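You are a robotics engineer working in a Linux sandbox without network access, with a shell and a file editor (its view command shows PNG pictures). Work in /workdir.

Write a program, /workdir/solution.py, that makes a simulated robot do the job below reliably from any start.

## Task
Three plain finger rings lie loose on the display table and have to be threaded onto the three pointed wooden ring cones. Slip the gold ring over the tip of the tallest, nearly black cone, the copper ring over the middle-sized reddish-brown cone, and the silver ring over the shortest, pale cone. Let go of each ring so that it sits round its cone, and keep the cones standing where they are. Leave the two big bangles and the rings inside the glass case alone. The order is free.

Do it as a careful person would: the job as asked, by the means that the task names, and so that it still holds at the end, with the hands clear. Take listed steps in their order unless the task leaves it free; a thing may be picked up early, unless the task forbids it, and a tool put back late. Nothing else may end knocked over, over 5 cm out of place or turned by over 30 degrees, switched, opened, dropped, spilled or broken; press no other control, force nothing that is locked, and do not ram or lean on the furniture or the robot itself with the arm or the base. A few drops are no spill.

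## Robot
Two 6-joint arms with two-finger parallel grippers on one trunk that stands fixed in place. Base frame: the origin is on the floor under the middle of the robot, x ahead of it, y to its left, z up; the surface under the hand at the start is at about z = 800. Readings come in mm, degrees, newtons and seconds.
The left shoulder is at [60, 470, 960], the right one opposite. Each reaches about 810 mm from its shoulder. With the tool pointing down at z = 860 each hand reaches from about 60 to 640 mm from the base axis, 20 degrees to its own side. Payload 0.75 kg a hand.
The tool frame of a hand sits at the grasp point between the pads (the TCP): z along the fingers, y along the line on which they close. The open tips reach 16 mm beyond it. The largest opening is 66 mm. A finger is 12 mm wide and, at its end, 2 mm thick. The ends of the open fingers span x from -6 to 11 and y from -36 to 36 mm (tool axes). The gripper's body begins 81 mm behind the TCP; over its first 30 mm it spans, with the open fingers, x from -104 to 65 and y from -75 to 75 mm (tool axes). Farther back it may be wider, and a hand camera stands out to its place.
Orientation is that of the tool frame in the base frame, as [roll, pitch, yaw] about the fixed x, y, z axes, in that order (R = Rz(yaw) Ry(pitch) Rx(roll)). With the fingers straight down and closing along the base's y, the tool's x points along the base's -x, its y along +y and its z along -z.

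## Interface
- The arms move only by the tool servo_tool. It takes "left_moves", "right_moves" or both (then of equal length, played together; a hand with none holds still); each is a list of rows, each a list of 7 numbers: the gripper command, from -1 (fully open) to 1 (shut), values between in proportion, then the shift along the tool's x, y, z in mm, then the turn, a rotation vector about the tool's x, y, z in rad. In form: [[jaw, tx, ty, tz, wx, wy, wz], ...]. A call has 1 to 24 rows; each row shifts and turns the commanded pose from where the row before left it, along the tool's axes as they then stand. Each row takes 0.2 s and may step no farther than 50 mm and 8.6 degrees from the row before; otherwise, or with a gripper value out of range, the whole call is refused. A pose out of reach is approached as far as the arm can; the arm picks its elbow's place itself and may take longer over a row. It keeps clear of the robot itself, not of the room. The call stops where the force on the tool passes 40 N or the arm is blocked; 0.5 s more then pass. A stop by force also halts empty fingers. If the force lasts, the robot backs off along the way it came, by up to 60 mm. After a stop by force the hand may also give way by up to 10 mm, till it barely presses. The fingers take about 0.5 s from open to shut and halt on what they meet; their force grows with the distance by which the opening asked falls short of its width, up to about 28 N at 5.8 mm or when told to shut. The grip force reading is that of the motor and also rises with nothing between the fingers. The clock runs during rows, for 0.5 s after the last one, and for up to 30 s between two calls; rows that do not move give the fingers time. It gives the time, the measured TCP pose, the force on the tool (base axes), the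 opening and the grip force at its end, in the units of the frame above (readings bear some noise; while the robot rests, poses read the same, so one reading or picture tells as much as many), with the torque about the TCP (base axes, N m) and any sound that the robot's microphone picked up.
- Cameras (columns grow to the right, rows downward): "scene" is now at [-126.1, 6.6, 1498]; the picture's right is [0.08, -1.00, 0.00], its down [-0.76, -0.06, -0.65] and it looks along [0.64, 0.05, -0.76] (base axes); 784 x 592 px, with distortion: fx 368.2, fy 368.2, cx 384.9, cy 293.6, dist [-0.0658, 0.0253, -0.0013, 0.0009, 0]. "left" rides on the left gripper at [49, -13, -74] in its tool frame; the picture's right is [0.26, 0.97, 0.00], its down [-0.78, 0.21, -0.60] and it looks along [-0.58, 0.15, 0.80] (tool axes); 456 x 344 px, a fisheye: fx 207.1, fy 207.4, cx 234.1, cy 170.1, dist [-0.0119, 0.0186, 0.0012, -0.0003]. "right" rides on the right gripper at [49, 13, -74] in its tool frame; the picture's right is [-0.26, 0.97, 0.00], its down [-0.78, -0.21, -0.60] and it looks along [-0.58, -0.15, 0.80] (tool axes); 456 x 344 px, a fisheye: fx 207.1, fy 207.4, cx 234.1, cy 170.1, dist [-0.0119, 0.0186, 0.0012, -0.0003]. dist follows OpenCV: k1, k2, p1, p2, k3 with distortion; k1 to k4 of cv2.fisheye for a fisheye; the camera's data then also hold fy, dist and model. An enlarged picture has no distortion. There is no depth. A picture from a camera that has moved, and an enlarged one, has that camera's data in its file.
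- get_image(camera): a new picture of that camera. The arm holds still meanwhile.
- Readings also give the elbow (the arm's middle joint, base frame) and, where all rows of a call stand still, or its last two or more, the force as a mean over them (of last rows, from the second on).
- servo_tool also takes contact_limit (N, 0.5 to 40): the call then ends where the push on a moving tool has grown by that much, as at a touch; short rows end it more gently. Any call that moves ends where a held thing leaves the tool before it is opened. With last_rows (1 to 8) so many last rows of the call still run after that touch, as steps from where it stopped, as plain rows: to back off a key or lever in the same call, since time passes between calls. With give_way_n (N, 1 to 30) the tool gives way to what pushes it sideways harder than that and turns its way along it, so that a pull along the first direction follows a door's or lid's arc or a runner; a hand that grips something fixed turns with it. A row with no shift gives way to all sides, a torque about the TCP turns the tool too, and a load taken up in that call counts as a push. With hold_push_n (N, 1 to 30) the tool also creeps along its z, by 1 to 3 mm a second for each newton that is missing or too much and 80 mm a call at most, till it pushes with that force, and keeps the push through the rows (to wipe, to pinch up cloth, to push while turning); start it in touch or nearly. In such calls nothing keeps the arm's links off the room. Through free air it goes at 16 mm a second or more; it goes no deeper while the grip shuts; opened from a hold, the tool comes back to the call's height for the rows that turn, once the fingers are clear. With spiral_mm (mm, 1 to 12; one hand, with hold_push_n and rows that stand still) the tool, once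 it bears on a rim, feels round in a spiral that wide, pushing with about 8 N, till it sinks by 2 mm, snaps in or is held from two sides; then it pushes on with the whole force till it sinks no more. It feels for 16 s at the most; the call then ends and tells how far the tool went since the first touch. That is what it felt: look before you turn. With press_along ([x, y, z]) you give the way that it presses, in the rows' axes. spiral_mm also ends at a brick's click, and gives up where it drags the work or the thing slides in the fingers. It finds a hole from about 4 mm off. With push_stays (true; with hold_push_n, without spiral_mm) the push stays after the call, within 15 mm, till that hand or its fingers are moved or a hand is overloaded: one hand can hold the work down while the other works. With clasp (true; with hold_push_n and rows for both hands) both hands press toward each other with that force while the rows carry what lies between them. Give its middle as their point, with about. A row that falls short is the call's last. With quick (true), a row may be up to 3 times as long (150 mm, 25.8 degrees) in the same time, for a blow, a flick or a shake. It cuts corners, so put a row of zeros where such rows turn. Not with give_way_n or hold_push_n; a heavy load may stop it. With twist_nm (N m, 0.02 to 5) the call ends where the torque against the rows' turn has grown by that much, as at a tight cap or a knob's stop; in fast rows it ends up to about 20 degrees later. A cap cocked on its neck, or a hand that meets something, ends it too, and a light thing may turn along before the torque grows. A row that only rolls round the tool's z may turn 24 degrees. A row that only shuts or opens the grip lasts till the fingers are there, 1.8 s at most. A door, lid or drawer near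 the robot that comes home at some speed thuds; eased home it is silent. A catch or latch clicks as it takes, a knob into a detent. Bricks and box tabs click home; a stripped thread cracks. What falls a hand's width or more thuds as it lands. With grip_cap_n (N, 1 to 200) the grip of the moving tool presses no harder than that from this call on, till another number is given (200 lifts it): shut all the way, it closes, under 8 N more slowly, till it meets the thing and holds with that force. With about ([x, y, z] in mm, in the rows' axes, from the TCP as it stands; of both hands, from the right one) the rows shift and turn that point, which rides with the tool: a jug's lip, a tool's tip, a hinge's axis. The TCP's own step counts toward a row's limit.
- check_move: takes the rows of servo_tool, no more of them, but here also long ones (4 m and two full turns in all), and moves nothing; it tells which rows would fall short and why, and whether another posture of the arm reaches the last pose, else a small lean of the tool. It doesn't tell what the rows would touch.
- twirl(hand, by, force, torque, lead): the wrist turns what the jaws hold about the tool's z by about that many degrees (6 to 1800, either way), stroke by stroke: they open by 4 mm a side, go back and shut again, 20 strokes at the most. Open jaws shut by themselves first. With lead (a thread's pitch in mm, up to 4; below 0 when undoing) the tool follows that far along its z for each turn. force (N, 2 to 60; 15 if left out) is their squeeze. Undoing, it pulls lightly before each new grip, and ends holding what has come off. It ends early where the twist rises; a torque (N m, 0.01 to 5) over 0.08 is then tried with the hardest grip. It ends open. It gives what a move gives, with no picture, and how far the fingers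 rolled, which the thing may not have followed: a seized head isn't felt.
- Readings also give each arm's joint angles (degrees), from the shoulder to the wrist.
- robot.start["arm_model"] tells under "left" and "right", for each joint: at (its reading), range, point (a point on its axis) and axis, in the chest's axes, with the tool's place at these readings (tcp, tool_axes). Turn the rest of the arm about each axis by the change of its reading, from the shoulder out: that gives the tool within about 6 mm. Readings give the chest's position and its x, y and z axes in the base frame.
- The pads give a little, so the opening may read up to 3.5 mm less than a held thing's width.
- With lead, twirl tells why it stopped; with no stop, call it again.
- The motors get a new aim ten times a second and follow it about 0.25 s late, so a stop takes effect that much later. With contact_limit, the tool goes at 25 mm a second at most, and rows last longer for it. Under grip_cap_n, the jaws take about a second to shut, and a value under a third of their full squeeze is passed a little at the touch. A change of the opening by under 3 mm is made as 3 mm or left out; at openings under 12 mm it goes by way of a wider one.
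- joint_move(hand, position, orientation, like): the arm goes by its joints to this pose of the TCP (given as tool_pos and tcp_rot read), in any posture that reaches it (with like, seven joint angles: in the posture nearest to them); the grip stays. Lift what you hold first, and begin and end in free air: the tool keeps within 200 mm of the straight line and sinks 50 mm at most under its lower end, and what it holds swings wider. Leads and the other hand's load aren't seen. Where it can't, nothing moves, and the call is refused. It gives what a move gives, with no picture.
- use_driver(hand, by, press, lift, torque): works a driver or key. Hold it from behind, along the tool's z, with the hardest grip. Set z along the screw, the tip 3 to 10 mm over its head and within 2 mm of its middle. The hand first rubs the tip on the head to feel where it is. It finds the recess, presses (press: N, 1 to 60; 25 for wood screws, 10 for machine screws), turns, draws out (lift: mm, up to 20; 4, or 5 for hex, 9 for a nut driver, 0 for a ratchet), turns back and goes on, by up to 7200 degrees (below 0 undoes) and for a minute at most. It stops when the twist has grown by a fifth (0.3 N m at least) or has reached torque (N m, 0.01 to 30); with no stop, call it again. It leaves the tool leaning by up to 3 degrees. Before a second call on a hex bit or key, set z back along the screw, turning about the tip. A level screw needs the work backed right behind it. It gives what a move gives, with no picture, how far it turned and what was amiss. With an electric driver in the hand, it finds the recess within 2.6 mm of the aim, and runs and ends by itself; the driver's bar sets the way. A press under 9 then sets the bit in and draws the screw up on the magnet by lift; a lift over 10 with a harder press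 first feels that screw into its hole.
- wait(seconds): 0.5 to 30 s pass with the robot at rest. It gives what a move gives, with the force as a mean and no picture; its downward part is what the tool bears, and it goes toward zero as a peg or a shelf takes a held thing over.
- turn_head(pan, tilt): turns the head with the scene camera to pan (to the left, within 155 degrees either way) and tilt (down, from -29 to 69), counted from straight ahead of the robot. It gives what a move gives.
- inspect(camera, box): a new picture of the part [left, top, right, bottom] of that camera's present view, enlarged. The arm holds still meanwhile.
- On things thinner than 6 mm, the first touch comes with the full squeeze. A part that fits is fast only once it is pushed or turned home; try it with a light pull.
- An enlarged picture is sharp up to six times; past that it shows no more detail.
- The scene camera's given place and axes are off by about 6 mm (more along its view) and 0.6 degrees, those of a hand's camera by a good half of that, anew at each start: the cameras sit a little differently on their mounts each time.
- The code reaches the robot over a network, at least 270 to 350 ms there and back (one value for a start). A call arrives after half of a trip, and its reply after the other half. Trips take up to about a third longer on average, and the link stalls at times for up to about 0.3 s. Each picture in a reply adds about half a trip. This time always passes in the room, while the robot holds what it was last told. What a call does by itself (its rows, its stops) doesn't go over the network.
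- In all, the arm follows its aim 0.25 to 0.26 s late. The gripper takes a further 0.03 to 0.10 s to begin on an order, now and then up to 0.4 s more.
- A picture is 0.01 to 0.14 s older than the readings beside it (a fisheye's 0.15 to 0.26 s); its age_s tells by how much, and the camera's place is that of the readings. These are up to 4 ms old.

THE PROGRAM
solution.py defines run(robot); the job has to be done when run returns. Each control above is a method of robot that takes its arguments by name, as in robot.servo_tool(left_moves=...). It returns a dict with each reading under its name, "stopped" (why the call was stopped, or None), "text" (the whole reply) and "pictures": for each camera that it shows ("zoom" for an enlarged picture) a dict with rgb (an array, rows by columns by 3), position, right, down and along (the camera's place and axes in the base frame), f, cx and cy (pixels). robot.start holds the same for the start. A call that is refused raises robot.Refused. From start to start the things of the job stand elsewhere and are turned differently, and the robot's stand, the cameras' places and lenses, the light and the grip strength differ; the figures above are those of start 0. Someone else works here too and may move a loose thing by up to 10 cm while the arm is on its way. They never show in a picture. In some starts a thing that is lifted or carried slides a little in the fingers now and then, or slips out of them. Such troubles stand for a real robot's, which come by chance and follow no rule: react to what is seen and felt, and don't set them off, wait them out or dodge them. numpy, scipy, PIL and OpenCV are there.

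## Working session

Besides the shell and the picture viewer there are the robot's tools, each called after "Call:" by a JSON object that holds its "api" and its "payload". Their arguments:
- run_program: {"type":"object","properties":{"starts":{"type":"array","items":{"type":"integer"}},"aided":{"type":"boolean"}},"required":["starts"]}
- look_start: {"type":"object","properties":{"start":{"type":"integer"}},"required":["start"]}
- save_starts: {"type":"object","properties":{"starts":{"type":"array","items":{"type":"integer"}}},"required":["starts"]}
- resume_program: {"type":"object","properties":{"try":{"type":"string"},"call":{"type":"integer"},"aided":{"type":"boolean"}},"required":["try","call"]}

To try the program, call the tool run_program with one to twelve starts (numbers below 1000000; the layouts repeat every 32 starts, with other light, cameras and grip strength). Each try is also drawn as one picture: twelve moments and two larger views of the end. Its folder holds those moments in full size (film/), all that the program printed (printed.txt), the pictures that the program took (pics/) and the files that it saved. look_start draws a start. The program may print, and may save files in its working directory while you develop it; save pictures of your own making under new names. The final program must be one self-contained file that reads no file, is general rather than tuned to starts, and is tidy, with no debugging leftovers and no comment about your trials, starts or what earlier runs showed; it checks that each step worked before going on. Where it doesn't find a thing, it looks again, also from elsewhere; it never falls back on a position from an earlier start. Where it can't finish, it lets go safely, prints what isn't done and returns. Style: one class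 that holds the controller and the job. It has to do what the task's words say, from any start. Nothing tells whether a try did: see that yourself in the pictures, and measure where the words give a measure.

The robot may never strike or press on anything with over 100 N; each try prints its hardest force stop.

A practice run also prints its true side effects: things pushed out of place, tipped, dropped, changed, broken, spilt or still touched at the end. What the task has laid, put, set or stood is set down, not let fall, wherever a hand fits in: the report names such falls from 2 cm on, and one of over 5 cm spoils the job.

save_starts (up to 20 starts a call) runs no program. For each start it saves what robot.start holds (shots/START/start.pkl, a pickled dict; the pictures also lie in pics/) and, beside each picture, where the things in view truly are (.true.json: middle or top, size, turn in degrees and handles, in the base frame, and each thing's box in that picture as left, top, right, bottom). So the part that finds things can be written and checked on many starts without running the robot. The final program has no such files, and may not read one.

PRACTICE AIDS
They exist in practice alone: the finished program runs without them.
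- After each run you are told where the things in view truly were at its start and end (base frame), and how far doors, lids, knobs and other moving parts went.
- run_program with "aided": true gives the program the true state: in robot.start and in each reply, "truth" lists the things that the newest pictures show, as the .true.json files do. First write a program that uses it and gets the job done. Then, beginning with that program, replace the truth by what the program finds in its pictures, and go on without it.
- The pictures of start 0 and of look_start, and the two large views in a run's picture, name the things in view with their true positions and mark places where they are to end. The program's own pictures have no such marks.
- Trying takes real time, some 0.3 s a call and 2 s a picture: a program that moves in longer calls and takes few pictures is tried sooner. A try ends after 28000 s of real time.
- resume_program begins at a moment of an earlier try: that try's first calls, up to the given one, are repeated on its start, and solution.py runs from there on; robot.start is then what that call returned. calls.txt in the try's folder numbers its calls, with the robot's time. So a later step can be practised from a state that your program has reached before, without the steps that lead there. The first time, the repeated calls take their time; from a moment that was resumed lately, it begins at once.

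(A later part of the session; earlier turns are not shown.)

```bash
cd /workdir; mkdir -p v; cat > mont.py <<'E'
import pickle,numpy as np,cv2,sys
def sv(n,a): cv2.imwrite(n,a[...,::-1])
ims=[pickle.load(open(f'shots/{i}/start.pkl','rb'))['pictures'] for i in range(32)]
sv('v/m1.png',np.vstack([np.hstack([ims[r*2+c]['scene']['rgb'] for c in range(2)]) for r in range(2)]))
sv('v/m2.png',np.vstack([np.hstack([ims[r*2+c][k]['rgb'] for c in range(2) for k in('left','right')]) for r in range(4)]))
sv('v/m3.png',np.vstack([np.hstack([cv2.resize(ims[4+r*4+c]['scene']['rgb'],(490,370),interpolation=cv2.INTER_AREA) for c in range(4)]) for r in range(4)]))
E
python3 mont.py
```

```text
(no output)
```

View /workdir/v/m1.png

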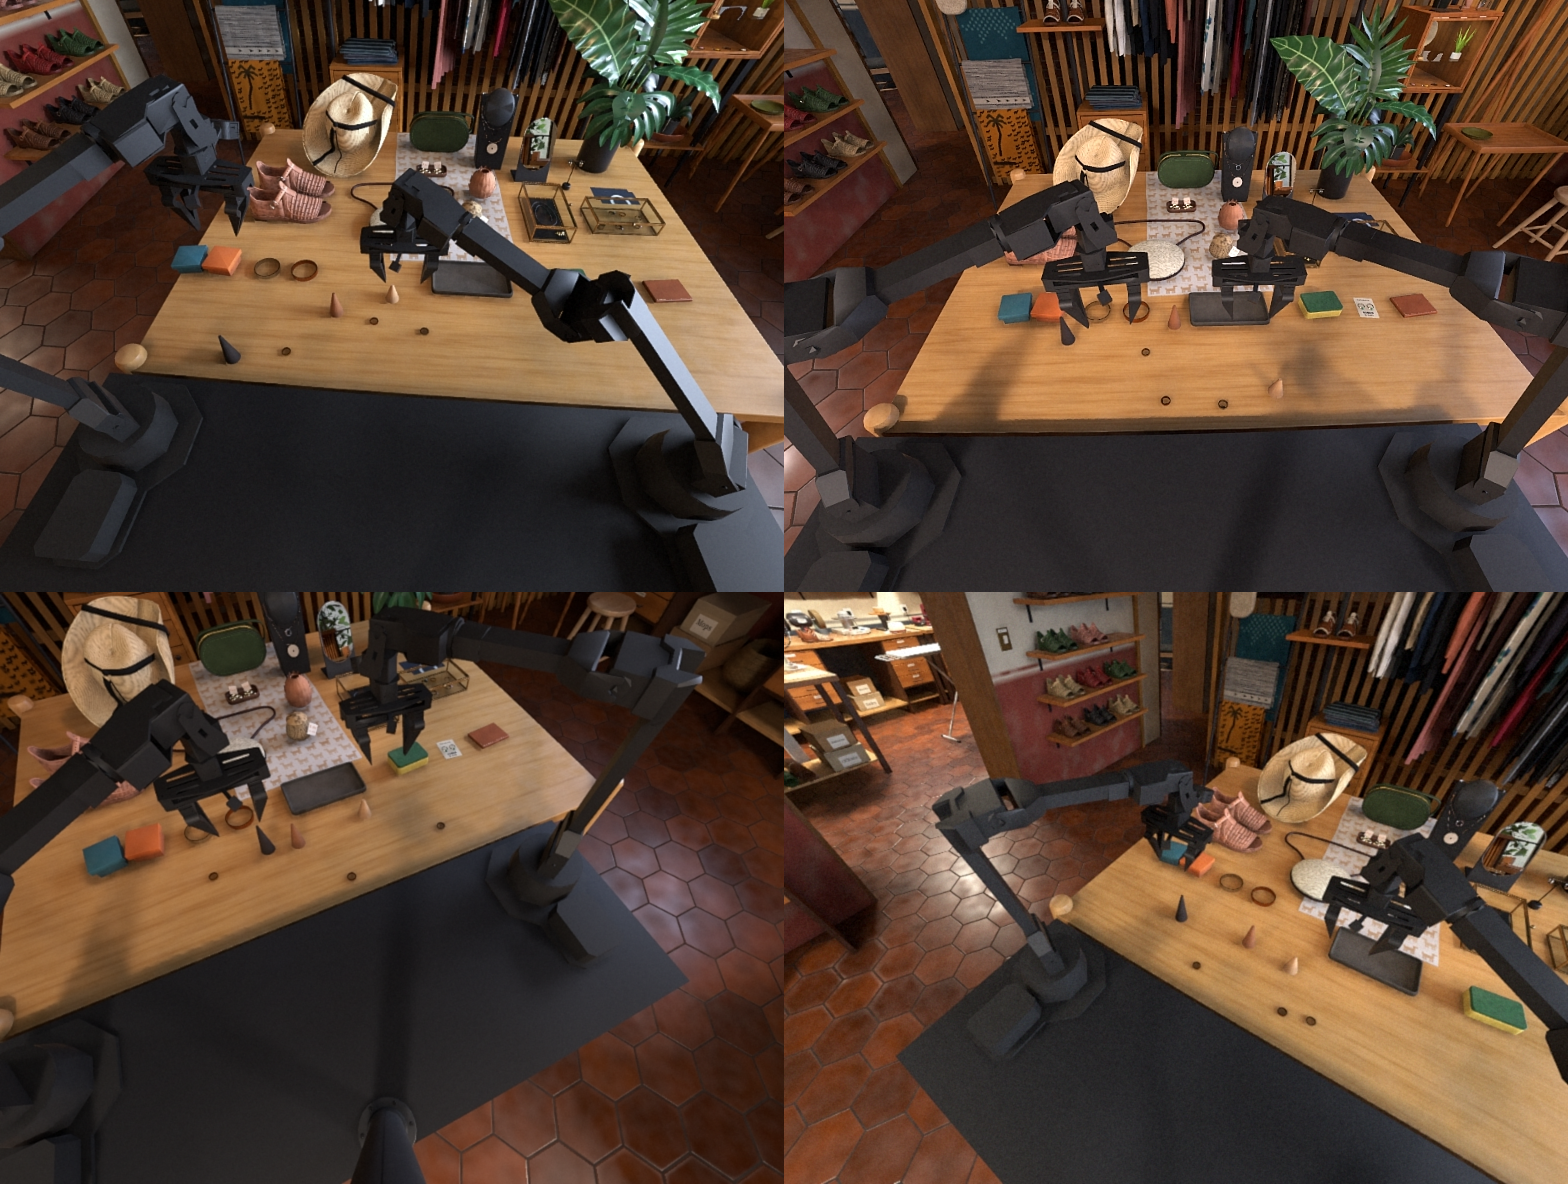

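View /workdir/v/m2.png

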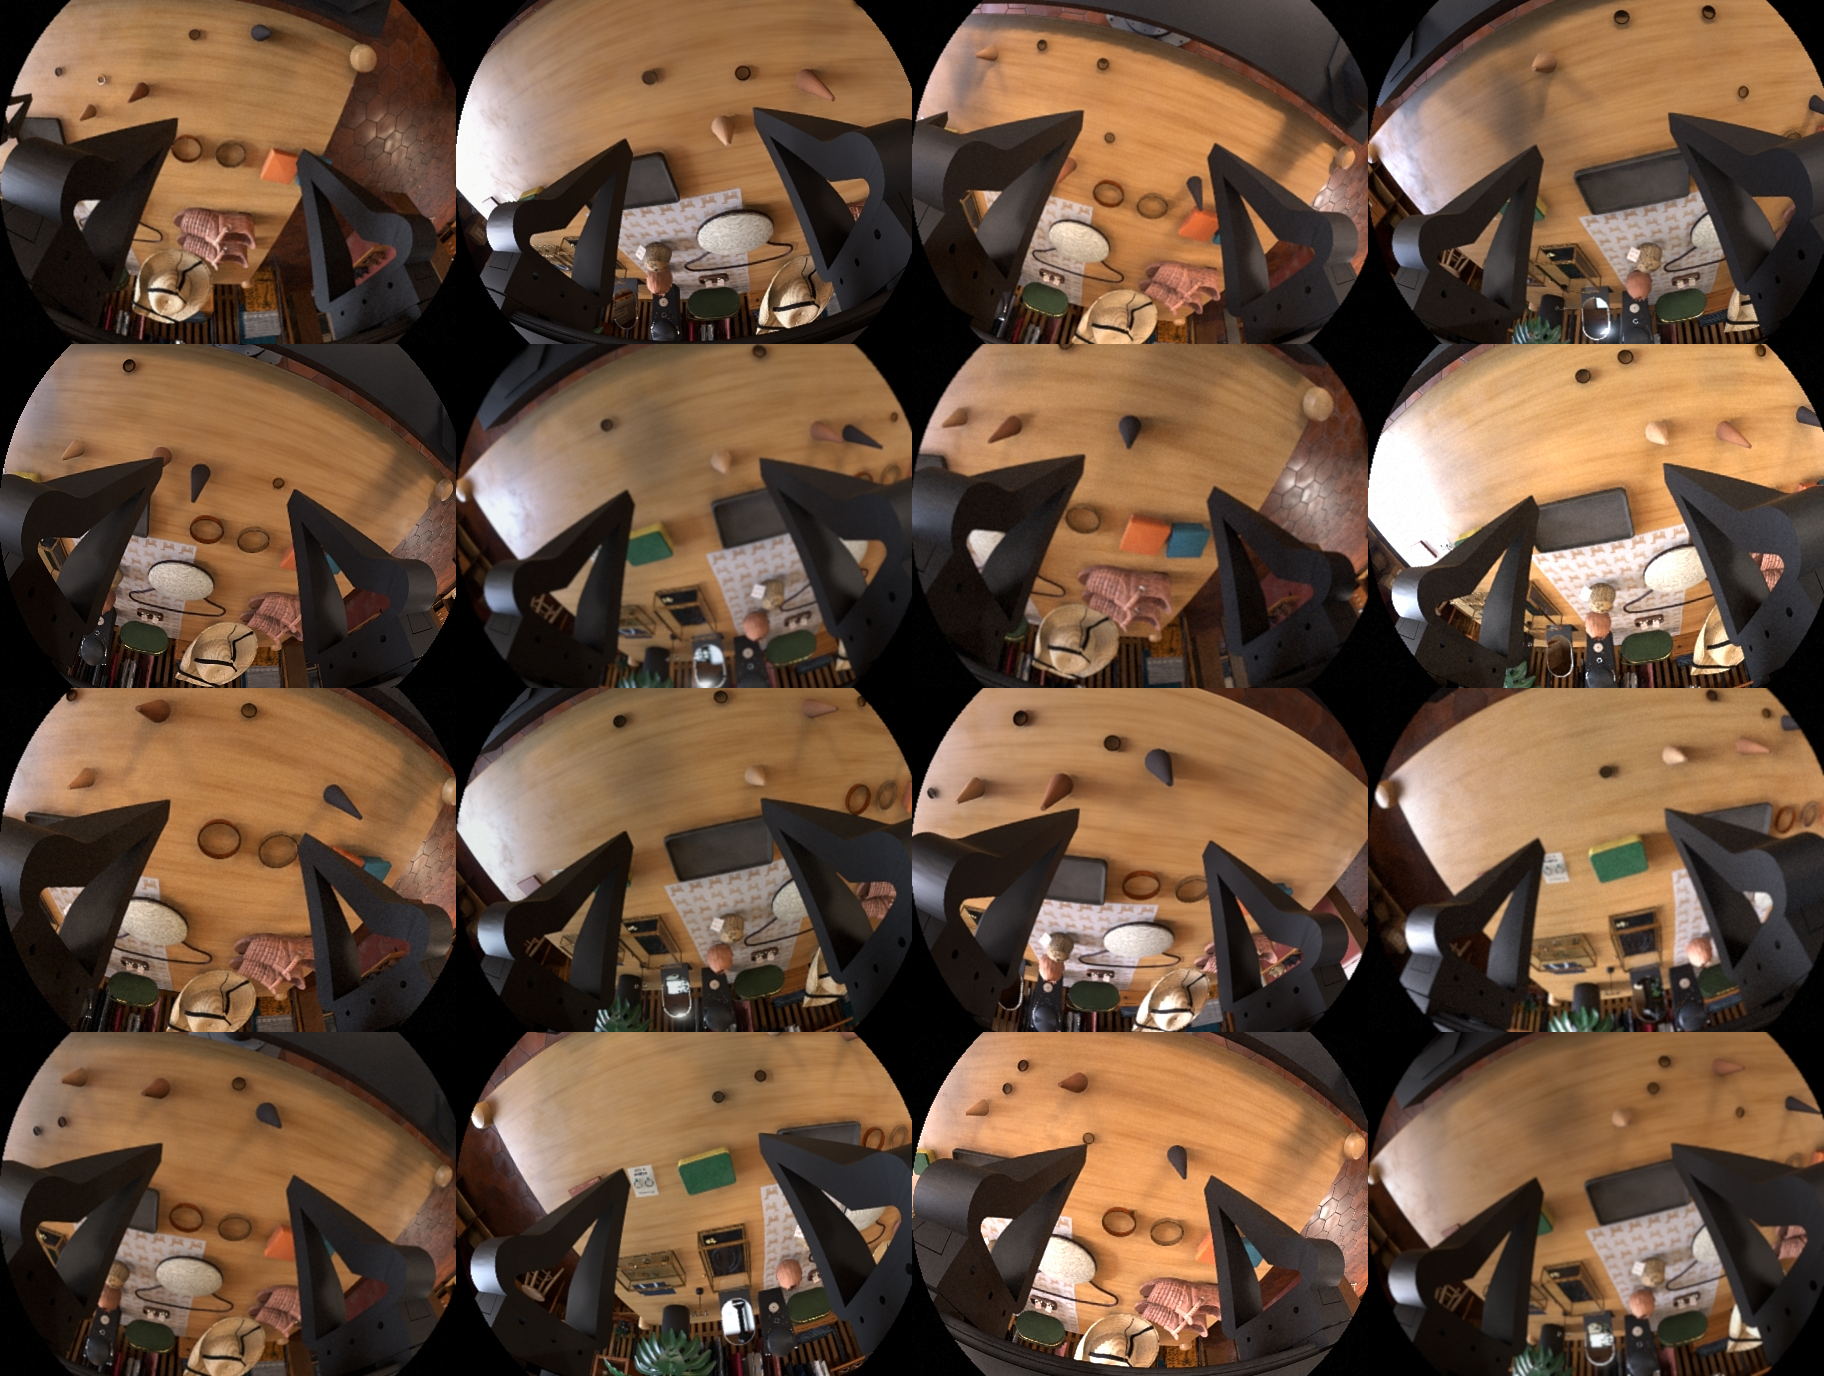

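View /workdir/v/m3.png

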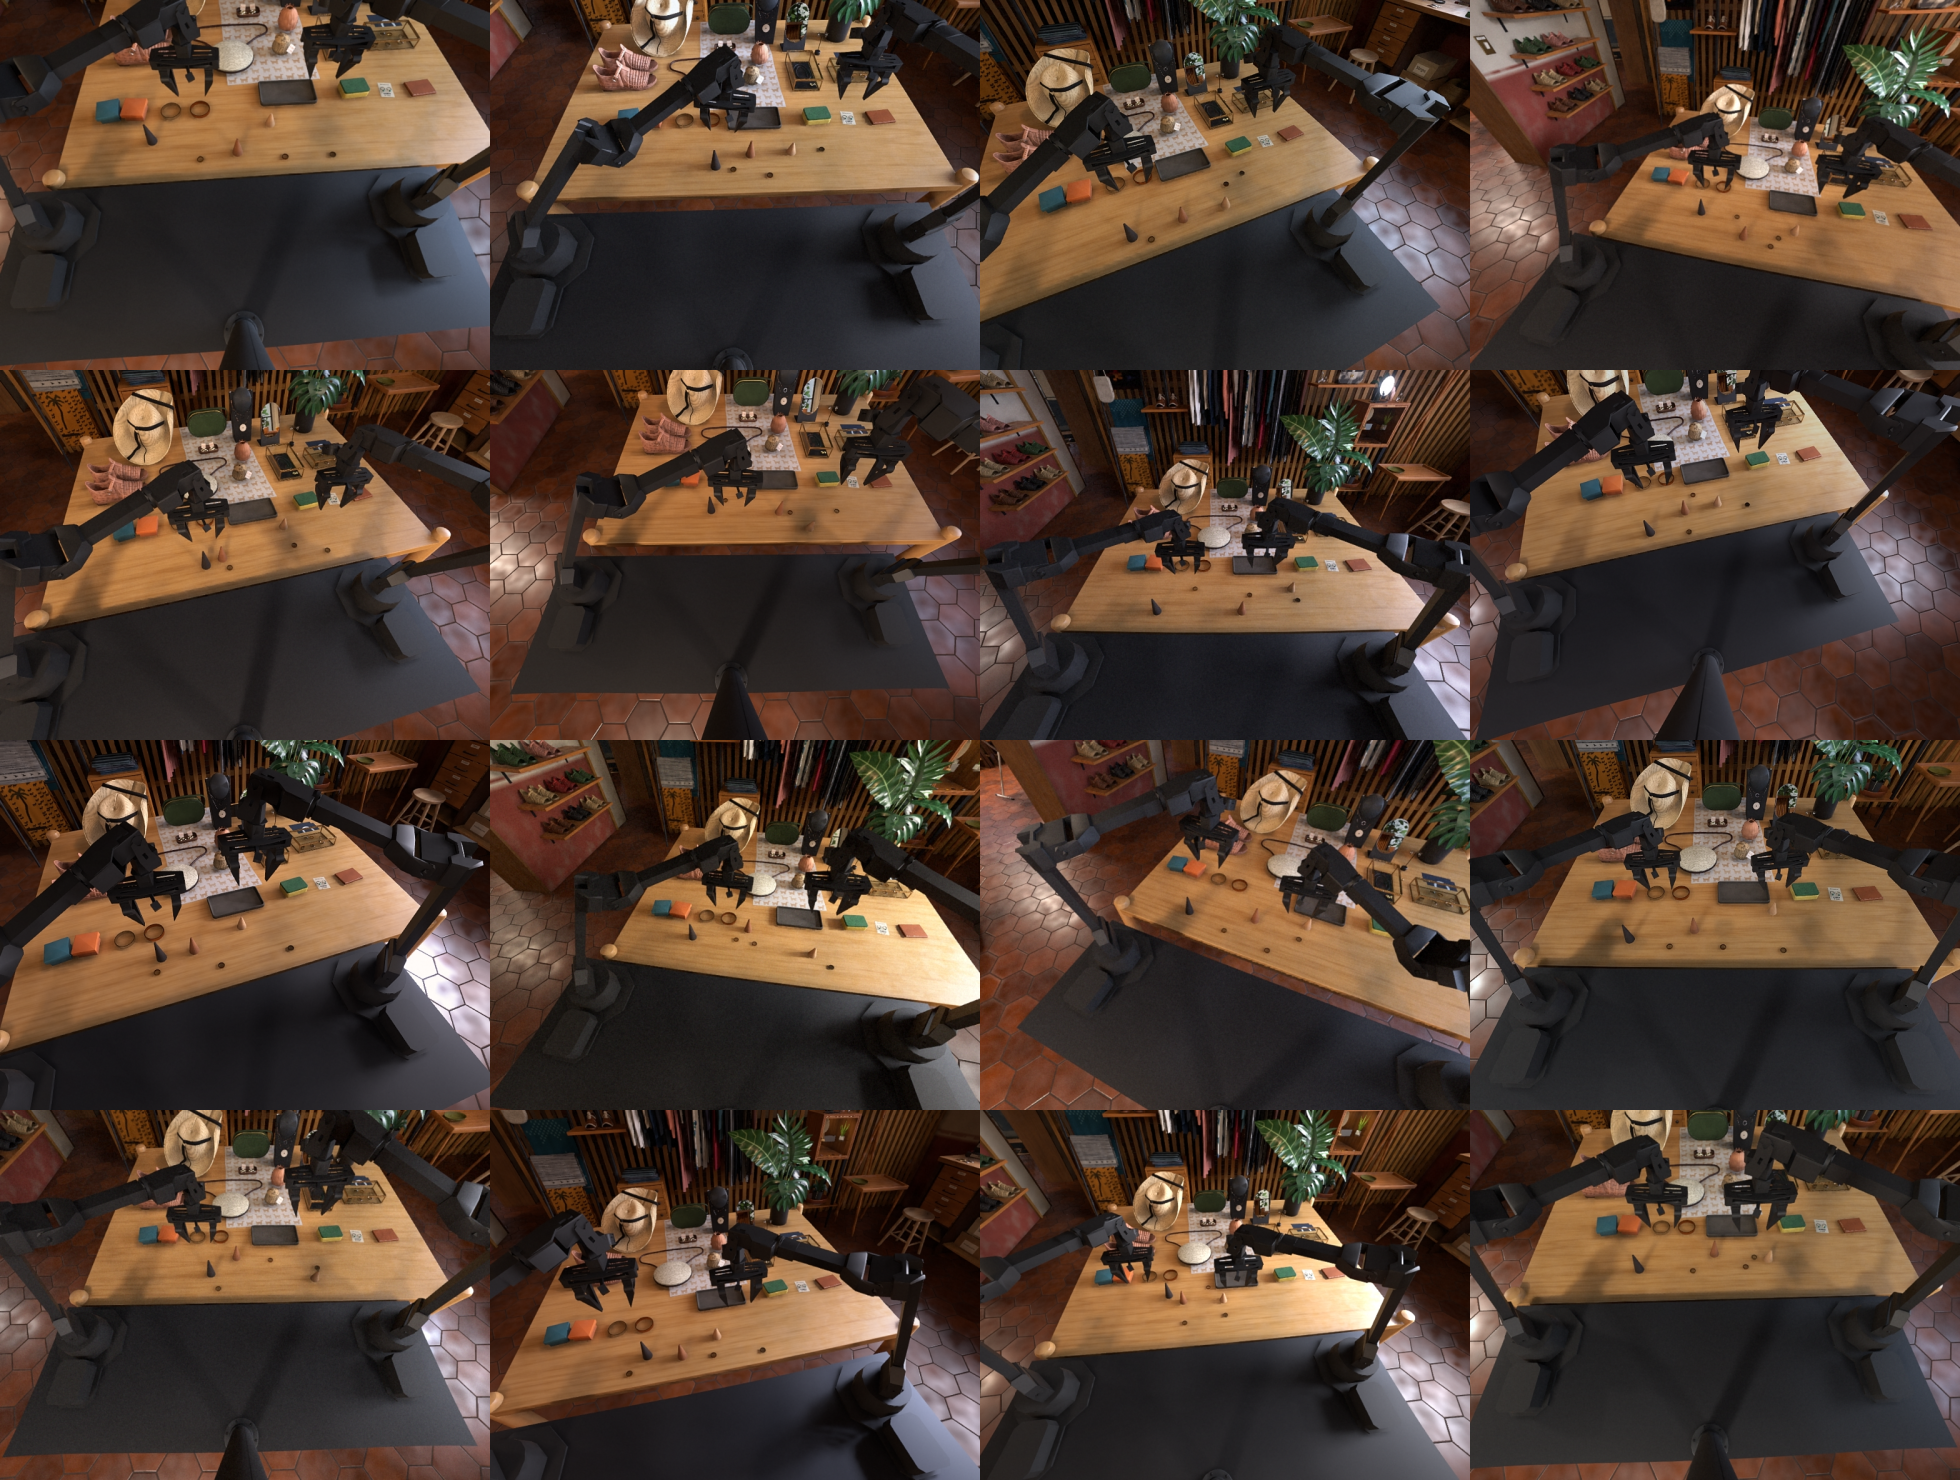

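```bash
cd /workdir; cat > solution.py <<'E'
import numpy as np, cv2, pickle
from scipy.spatial.transform import Rotation as Ro
def proj(p,X):
    d=np.array(X,float)-p['position']; x,y,z=d@p['right'],d@p['down'],d@p['along']
    return p['cx']+p['f']*x/z,p['cy']+p['f']*y/z
def run(robot):
    s=robot.start
    def show(tag,r,h='left'):
        print(tag,r['t'],r[h+'_tool_pos'],r[h+'_tcp_rot'],r[h+'_wrist_force'],r[h+'_width'],r[h+'_finger_force'],r['stopped'],list(r['pictures']))
    print(s['truth'][0])
    p=s['pictures']['scene']
    for t in s['truth']:
        if t['name'] in('plain ring','ring cone'):
            u,v=proj(p,t['centre'])
            r=robot.inspect(camera='scene',box=[int(u-40),int(v-30),int(u+40),int(v+30)])
            z=r['pictures']['zoom'];print({a:(b if a!='rgb' else b.shape) for a,b in z.items()})
    print(r['text'])
    r=robot.servo_tool(left_moves=[[-1,0,0,0,0,0,0]]);show('zero',r);print(r['text'])
    for i in range(3):
        r=robot.servo_tool(left_moves=[[-1,0,0,0,0,0,0]]);show('zero',r)
    r=robot.servo_tool(left_moves=[[-1,4,-5.7,20,0,0,0]]*10);show('down',r)
    for i in range(2):
        r=robot.servo_tool(left_moves=[[-1,0,0,0,0,0,0]]);show('zero',r)
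    for ax in range(3):
      for sg in(1,-1):
        for i in range(6):
            row=[-1,0,0,0,0,0,0];row[1+ax]=sg*1.5
            r=robot.servo_tool(left_moves=[row]);show(f'ax{ax} {sg}',r)
    r=robot.get_image(camera='left');print(r['text']);print(r.get('truth'))
    r=robot.servo_tool(left_moves=[[-1,0,0,12,0,0,0]]*5);show('down',r)
    r=robot.get_image(camera='left')
    r=robot.inspect(camera='left',box=[150,40,330,175]);z=r['pictures']['zoom'];print({a:(b if a!='rgb' else b.shape) for a,b in z.items()})
    r=robot.servo_tool(left_moves=[[0,0,0,0,0,0,0]]);show('half',r)
    r=robot.inspect(camera='left',box=[150,40,330,175])
    r=robot.servo_tool(left_moves=[[1,0,0,0,0,0,0]]);show('shut',r)
    r=robot.inspect(camera='left',box=[150,40,330,175])
    u,v=proj(p,r['left_tool_pos'])
    r=robot.inspect(camera='scene',box=[int(u-64),int(v-48),int(u+64),int(v+48)])
E
```

```text
(no output)
```

Call:
{"api": "run_program", "payload": {"starts": [0], "aided": true}}

```text
start 0: the program crashed; ended at 58 s after 57 calls; force stops 0; side effects: none; picture: runs/003_start0/film.png
truly, at the start (base frame, mm): plain ring middle [277.0, 258.0, 802.0], turned 36.0 degrees; ring cone middle [253.0, 373.0, 842.0], turned 170.0 degrees; plain ring middle [374.0, 73.0, 802.0], turned -41.0 degrees; ring cone middle [395.0, 165.0, 835.0], turned 64.0 degrees; plain ring middle [354.0, -44.0, 802.0], turned 49.0 degrees; ring cone middle [448.0, 36.0, 825.0], turned 47.0 degrees; jewellery tray middle [522.0, -160.0, 808.0], turned -90.0 degrees; copper bangle middle [520.0, 270.0, 806.0], turned -90.0 degrees; silver bangle middle [520.0, 370.0, 806.0], turned -90.0 degrees; ring box lid middle [525.0, 490.0, 829.0], turned -96.0 degrees;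 round palm bag middle [714.0, 31.0, 819.0], turned -90.0 degrees; ring box middle [525.0, 490.0, 816.0], turned -96.0 degrees; ring box lid middle [525.0, 580.0, 829.0], turned -82.0 degrees
truly, at the end (base frame, mm): plain ring middle [277.0, 258.0, 802.0], turned 36.0 degrees; ring cone middle [253.0, 373.0, 842.0], turned 170.0 degrees; plain ring middle [374.0, 73.0, 802.0], turned -41.0 degrees; ring cone middle [395.0, 165.0, 835.0], turned 64.0 degrees; plain ring middle [354.0, -44.0, 802.0], turned 49.0 degrees; ring cone middle [448.0, 36.0, 825.0], turned 47.0 degrees; copper bangle middle [520.0, 270.0, 806.0], turned -90.0 degrees; silver bangle middle [520.0, 370.0, 806.0], turned -90.0 degrees; jewellery tray middle [522.0, -160.0, 808.0], turned -90.0 degrees; ring box lid middle [525.0, 490.0, 829.0], turned -96.0 degrees; ring box middle [525.0, 490.0, 816.0], turned -96.0 degrees; round palm bag middle [714.0, 31.0, 819.0], turned -90.0 degrees; ring box lid middle [525.0, 580.0, 829.0], turned -82.0 degrees; ring box middle [525.0, 580.0, 816.0], turned -82.0 degrees
1.0, 'tilt': 0, 'foot_top_z': [800.0, 805.0]}, {'name': 'ring cone', 'centre': [395.0, 165.0, 835.0], 'size': [34.0, 34.0, 70.0], 'yaw': 64.0, 'tilt': 0, 'foot_top_z': [800.0, 870.0]}, {'name': 'plain ring', 'centre': [354.0, -44.0, 802.0], 'size': [21.0, 20.0, 5.0], 'yaw': 49.0, 'tilt': 0, 'foot_top_z': [800.0, 805.0]}, {'name': 'ring cone', 'centre': [448.0, 36.0, 825.0], 'size': [34.0, 34.0, 50.0], 'yaw': 47.0, 'tilt': 0, 'foot_top_z': [800.0, 850.0]}, {'name': 'copper bangle', 'centre': [520.0, 270.0, 806.0], 'size': [70.0, 70.0, 12.0], 'yaw': -90.0, 'tilt': 0, 'foot_top_z': [800.0, 812.0]}, {'name': 'silver bangle', 'centre': [520.0, 370.0, 806.0], 'size': [70.0, 70.0, 12.0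], 'yaw': -90.0, 'tilt': 0, 'foot_top_z': [800.0, 812.0]}, {'name': 'jewellery tray', 'centre': [522.0, -160.0, 808.0], 'size': [200.0, 110.0, 16.0], 'yaw': -90.0, 'tilt': 0, 'foot_top_z': [800.0, 816.0]}, {'name': 'ring box lid', 'centre': [525.0, 490.0, 829.0], 'size': [76.0, 76.0, 14.0], 'yaw': -96.0, 'tilt': 0, 'foot_top_z': [822.0, 836.0]}, {'name': 'ring box', 'centre': [525.0, 490.0, 816.0], 'size': [64.0, 64.0, 32.0], 'yaw': -96.0, 'tilt': 0, 'foot_top_z': [800.0, 832.0]}, {'name': 'round palm bag', 'centre': [714.0, 31.0, 819.0], 'size': [180.0, 180.0, 35.0], 'yaw': -90.0, 'tilt': 0, 'foot_top_z': [801.0, 837.0]}, {'name': 'ring box lid', 'centre': [525.0, 580.0, 829.0], 'size': [76.0, 76.0, 14.0], 'yaw': -82.0, 'tilt': 0, 'foot_top_z': [822.0, 836.0]}, {'name': 'ring box', 'centre': [525.0, 580.0, 816.0], 'size': [64.0, 64.0, 32.0], 'yaw': -82.0, 'tilt': 0, 'foot_top_z': [800.0, 832.0]}]
down 53.5 [278.3, 259.1, 866.4] [180.0, 0.1, 179.8] [1.8, -2.0, 6.9] 66.1 0.0 None []
{'position': array([228.8, 245.2, 939.2]), 'right': array([-2.530e-01,  9.675e-01,  5.000e-04]), 'down': array([0.7749, 0.2023, 0.5989]), 'along': array([ 0.5793,  0.1519, -0.8008]), 'f': 417.8, 'cx': 210.5, 'cy': 388.7, 'age_s': 0.165, 'rgb': (456, 456, 3)}
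half 55.9 [278.1, 259.2, 865.3] [179.9, 0.0, 179.8] [0.9, -1.9, 5.7] 33.1 0.1 None []
shut 57.7 [278.1, 259.4, 864.8] [179.7, 0.2, 179.8] [3.1, -1.7, 5.6] 0.0 21.9 None []
Traceback (most recent call last):
  File "solution.py", line 37, in run
    u,v=proj(p,r['left_tool_pos'])
               ~^^^^^^^^^^^^^^^^^
KeyError: 'left_tool_pos'
```

```bash
cd /workdir; ls runs/003_start0 runs/003_start0/pics; cut -c1-260 runs/003_start0/printed.txt | head -120
```

```text
runs/003_start0:
calls.txt
film
film.png
pics
printed.txt
solution.py

runs/003_start0/pics:
000_left.json
000_left.png
000_right.json
000_right.png
000_scene.json
000_scene.png
001_zoom.json
001_zoom.png
002_zoom.json
002_zoom.png
003_zoom.json
003_zoom.png
004_zoom.json
004_zoom.png
005_zoom.json
005_zoom.png
006_zoom.json
006_zoom.png
059_left.json
059_left.png
062_left.json
062_left.png
063_zoom.json
063_zoom.png
065_zoom.json
065_zoom.png
067_zoom.json
067_zoom.png
{'name': 'plain ring', 'centre': [277.0, 258.0, 802.0], 'size': [21.0, 20.0, 5.0], 'yaw': 36.0, 'tilt': 0, 'foot_top_z': [800.0, 805.0]}
{'position': array([-126.2,    6.6, 1498. ]), 'right': array([ 0.0819, -0.9966,  0.    ]), 'down': array([-0.7599, -0.0624, -0.647 ]), 'along': array([ 0.6448,  0.053 , -0.7625]), 'f': 3524.8, 'cx': 1358.6, 'cy': -270.6, 'age_s': 0.039, 'rgb': (591, 784, 3)}
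{'position': array([-126.1,    6.6, 1498. ]), 'right': array([ 0.0819, -0.9966,  0.    ]), 'down': array([-0.7599, -0.0625, -0.647 ]), 'along': array([ 0.6448,  0.053 , -0.7625]), 'f': 3449.2, 'cx': 1935.9, 'cy': -225.3, 'age_s': 0.031, 'rgb': (591, 784, 3)}
{'position': array([-126.1,    6.6, 1498. ]), 'right': array([ 0.0819, -0.9966,  0.    ]), 'down': array([-0.7599, -0.0625, -0.647 ]), 'along': array([ 0.6448,  0.053 , -0.7625]), 'f': 3599.8, 'cx': 499.2, 'cy': 16.6, 'age_s': 0.042, 'rgb': (591, 784, 3)}
{'position': array([-126.1,    6.6, 1498. ]), 'right': array([ 0.0819, -0.9966,  0.    ]), 'down': array([-0.7599, -0.0625, -0.647 ]), 'along': array([ 0.6448,  0.053 , -0.7625]), 'f': 3584.6, 'cx': 880.4, 'cy': 203.2, 'age_s': 0.024, 'rgb': (591, 784, 3)}
{'position': array([-126.1,    6.6, 1498. ]), 'right': array([ 0.0819, -0.9966,  0.    ]), 'down': array([-0.7599, -0.0625, -0.647 ]), 'along': array([ 0.6448,  0.053 , -0.7625]), 'f': 3588.4, 'cx': 9.1, 'cy': -80.7, 'age_s': 0.048, 'rgb': (591, 784, 3)}
{'position': array([-126.1,    6.6, 1498. ]), 'right': array([ 0.0819, -0.9966,  0.    ]), 'down': array([-0.7599, -0.0625, -0.647 ]), 'along': array([ 0.6448,  0.053 , -0.7625]), 'f': 3603.7, 'cx': 322.5, 'cy': 310.9, 'age_s': 0.04, 'rgb': (591, 784, 3)}
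9.79 times; it has an f, cx and cy of its own
zero 4.3 [317.5, 315.4, 1121.8] [179.6, -0.5, 179.9] [-6.6, 3.8, -7.3] 66.1 0.0 None []
t: 4.3
left_tool_pos: [317.5, 315.4, 1121.8]
left_tcp_rot: [179.6, -0.5, 179.9]
left_wrist_force: [-6.6, 3.8, -7.3]
left_mean force: [-6.85, 3.43, -7.72]
left_ft_torque: [-0.06, -0.36, 0.01]
left_width: 66.1
left_finger_force: 0.0
left_joint angles: [31.1, -9.7, 0.0, 89.1, 0.0, 101.4, 30.9]
left_elbow: [67.1, 465.9, 1266.0]
right_tool_pos: [354.0, 0.4, 984.0]
right_tcp_rot: [-178.8, -0.8, -179.9]
right_wrist_force: [11.6, 17.8, 5.5]
right_mean force: [11.61, 19.26, 5.25]
right_ft_torque: [-0.38, 0.15, -0.05]
right_width: 66.1
right_finger_force: 0.1
right_joint angles: [58.0, 51.5, 0.0, 22.2, 0.1, 107.7, 57.8]
right_elbow: [204.0, -239.0, 1100.0]
left joints allow a turn about the tool's z of: [200.0, -140.0]
chest position: [-0.0, 0.1, 960.1]
chest axes: [[1.0, 0.0, 0.0], [0.0, 1.0, 0.0], [0.0, 0.0, 1.0]]
head pan, tilt: [4.7, 49.7]
zero 5.4 [317.5, 315.4, 1121.8] [179.6, -0.5, 179.9] [-6.0, 3.3, -8.6] 66.1 0.1 None []
zero 6.4 [317.5, 315.4, 1121.8] [179.6, -0.5, 179.9] [-5.6, 3.6, -8.4] 66.1 0.0 None []
zero 7.5 [317.5, 315.4, 1121.8] [179.6, -0.5, 179.9] [-7.2, 3.4, -8.3] 66.1 0.0 None []
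down 10.4 [278.7, 258.5, 927.4] [179.9, 0.0, 179.8] [1.5, -0.1, 6.4] 66.1 0.1 None []
zero 11.4 [277.8, 258.5, 926.0] [179.9, 0.0, 179.8] [1.9, -1.9, 6.4] 66.1 0.0 None []
zero 12.5 [277.8, 258.5, 926.0] [179.9, 0.0, 179.8] [2.1, -0.2, 7.1] 66.1 0.1 None []
ax0 1 13.6 [276.5, 258.5, 925.6] [179.8, -0.1, 179.8] [3.3, -2.0, 6.7] 66.1 0.0 None []
ax0 1 14.7 [275.8, 259.3, 924.3] [179.7, -0.2, 179.8] [3.0, -1.4, 5.2] 66.1 0.0 None []
ax0 1 15.7 [274.3, 259.2, 923.7] [179.6, -0.3, 179.8] [5.0, -2.8, 5.2] 66.1 0.1 None []
ax0 1 16.8 [272.4, 259.1, 922.4] [179.5, -0.4, 179.8] [5.8, -4.5, 4.2] 66.1 0.1 None []
ax0 1 17.9 [270.8, 259.2, 921.2] [179.3, -0.6, 179.8] [6.3, -4.7, 2.8] 66.1 0.1 None []
ax0 1 18.9 [269.3, 259.1, 920.4] [179.2, -0.6, 179.8] [7.9, -6.1, 2.1] 66.1 0.1 None []
ax0 -1 20.0 [268.9, 259.5, 919.9] [179.2, -0.7, 179.8] [4.4, -5.0, 2.4] 66.1 0.0 None []
ax0 -1 21.1 [269.2, 259.6, 920.0] [179.2, -0.7, 180.0] [-1.4, 1.0, -1.9] 66.1 0.1 None []
ax0 -1 22.1 [270.4, 260.9, 920.1] [179.2, -0.7, 180.0] [-4.8, 2.9, -3.2] 66.1 0.1 None []
ax0 -1 23.2 [270.9, 261.4, 920.0] [179.2, -0.7, 179.9] [-6.2, 6.1, -2.6] 66.1 0.1 None []
ax0 -1 24.3 [272.2, 262.0, 920.6] [179.3, -0.6, 179.9] [-7.7, 6.6, -2.0] 66.1 0.0 None []
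ax0 -1 25.4 [274.6, 260.6, 922.4] [179.6, -0.3, 179.9] [-10.0, 7.9, -1.9] 66.1 0.1 None []
ax1 1 26.4 [275.3, 261.3, 922.3] [179.6, -0.4, 179.9] [-3.5, 3.1, -1.0] 66.1 0.1 None []
ax1 1 27.5 [275.6, 261.6, 922.3] [179.6, -0.4, 179.9] [-1.8, -0.1, 1.6] 66.1 0.1 None []
ax1 1 28.6 [276.5, 262.7, 922.4] [179.6, -0.4, 179.9] [0.5, -2.4, 3.2] 66.1 0.1 None []
ax1 1 29.7 [276.8, 263.7, 922.0] [179.5, -0.4, -180.0] [3.9, -5.5, 2.9] 66.1 0.0 None []
ax1 1 30.8 [277.3, 265.7, 921.3] [179.4, -0.6, 180.0] [5.9, -7.0, 1.9] 66.1 0.1 None []
ax1 1 31.8 [277.5, 266.8, 920.9] [179.3, -0.6, 180.0] [7.2, -7.0, 1.5] 66.1 0.1 None []
ax1 -1 32.9 [277.5, 266.8, 920.9] [179.3, -0.6, 180.0] [4.0, -4.2, 0.3] 66.1 0.1 None []
ax1 -1 34.0 [277.5, 266.8, 920.9] [179.3, -0.6, 180.0] [0.8, -0.3, 0.1] 66.1 0.0 None []
ax1 -1 35.0 [277.3, 266.1, 920.8] [179.3, -0.6, 179.8] [-1.4, 4.8, -2.5] 66.1 0.0 None []
ax1 -1 36.1 [276.1, 265.0, 920.8] [179.3, -0.6, 179.8] [-5.4, 5.5, -2.9] 66.1 0.0 None []
ax1 -1 37.2 [275.7, 264.3, 921.0] [179.4, -0.6, 179.8] [-7.4, 8.7, -3.5] 66.1 0.0 None []
ax1 -1 38.3 [275.4, 262.9, 921.8] [179.4, -0.5, 179.8] [-7.3, 9.2, -3.4] 66.1 0.0 None []
ax2 1 39.3 [275.3, 262.4, 922.0] [179.5, -0.4, 179.8] [-6.1, 8.1, 0.8] 66.1 0.0 None []
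ax2 1 40.4 [275.8, 261.0, 920.5] [179.6, -0.3, 179.8] [-6.0, 5.8, 2.4] 66.1 0.0 None []
ax2 1 41.5 [276.3, 260.4, 919.7] [179.7, -0.2, 179.8] [-4.0, 3.9, 3.7] 66.1 0.0 None []
ax2 1 42.5 [276.9, 260.1, 918.5] [179.7, -0.2, 179.8] [-2.7, 2.2, 2.8] 66.1 0.1 None []
ax2 1 43.6 [277.5, 259.5, 917.9] [179.8, -0.1, 179.8] [-0.9, 0.6, 5.4] 66.1 0.1 None []
ax2 1 44.7 [278.1, 259.0, 916.9] [179.9, 0.0, 179.8] [1.4, -2.1, 6.9] 66.1 0.0 None []
ax2 -1 45.8 [277.9, 259.2, 916.6] [179.9, 0.0, 179.8] [1.1, -1.9, 4.1] 66.1 0.1 None []
ax2 -1 46.8 [277.3, 259.7, 916.5] [179.7, -0.2, 179.8] [0.1, 0.1, 1.3] 66.1 0.1 None []
ax2 -1 47.9 [276.8, 260.2, 916.5] [179.6, -0.3, 179.8] [-3.3, 2.9, -2.2] 66.1 0.1 None []
ax2 -1 49.0 [275.8, 260.9, 916.6] [179.3, -0.6, 179.8] [-2.2, 1.1, -3.5] 66.1 0.0 None []
ax2 -1 50.0 [275.0, 261.9, 916.8] [179.1, -0.8, 179.8] [-3.1, 1.4, -4.7] 66.1 0.0 None []
ax2 -1 51.1 [274.6, 262.6, 916.7] [178.9, -1.0, 179.8] [-3.7, 2.7, -7.8] 66.1 0.0 None []
taken
[{'name': 'plain ring', 'centre': [277.0, 258.0, 802.0], 'size': [21.0, 20.0, 5.0], 'yaw': 36.0, 'tilt': 0, 'foot_top_z': [800.0, 805.0]}, {'name': 'ring cone', 'centre': [253.0, 373.0, 842.0], 'size': [34.0, 34.0, 85.0], 'yaw': 170.0, 'tilt': 0, 'foot_top_z':
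down 53.5 [278.3, 259.1, 866.4] [180.0, 0.1, 179.8] [1.8, -2.0, 6.9] 66.1 0.0 None []
{'position': array([228.8, 245.2, 939.2]), 'right': array([-2.530e-01,  9.675e-01,  5.000e-04]), 'down': array([0.7749, 0.2023, 0.5989]), 'along': array([ 0.5793,  0.1519, -0.8008]), 'f': 417.8, 'cx': 210.5, 'cy': 388.7, 'age_s': 0.165, 'rgb': (456, 456, 3)}
half 55.9 [278.1, 259.2, 865.3] [179.9, 0.0, 179.8] [0.9, -1.9, 5.7] 33.1 0.1 None []
shut 57.7 [278.1, 259.4, 864.8] [179.7, 0.2, 179.8] [3.1, -1.7, 5.6] 0.0 21.9 None []
Traceback (most recent call last):
  File "solution.py", line 37, in run
    u,v=proj(p,r['left_tool_pos'])
               ~^^^^^^^^^^^^^^^^^
KeyError: 'left_tool_pos'
```

```bash
cd /workdir; cat > mm.py <<'E'
import sys,cv2,numpy as np
# mm.py out cols height files...
out,cols,h=sys.argv[1],int(sys.argv[2]),int(sys.argv[3])
ims=[]
for f in sys.argv[4:]:
    a=cv2.imread(f); w=int(a.shape[1]*h/a.shape[0]); a=cv2.resize(a,(w,h),interpolation=cv2.INTER_AREA if h<a.shape[0] else cv2.INTER_CUBIC)
    cv2.putText(a,f.split('/')[-1][:-4],(3,14),0,.45,(255,255,255),1); ims.append(a)
W=max(a.shape[1] for a in ims)
ims=[np.pad(a,((0,0),(0,W-a.shape[1]),(0,0))) for a in ims]
while len(ims)%cols: ims.append(ims[0]*0)
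cv2.imwrite(out,np.vstack([np.hstack(ims[i:i+cols]) for i in range(0,len(ims),cols)]))
E
python3 mm.py v/a.png 3 400 runs/003_start0/pics/00[1-6]_zoom.png; python3 mm.py v/b.png 3 456 runs/003_start0/pics/0[56]*.png
```

```text
(no output)
```

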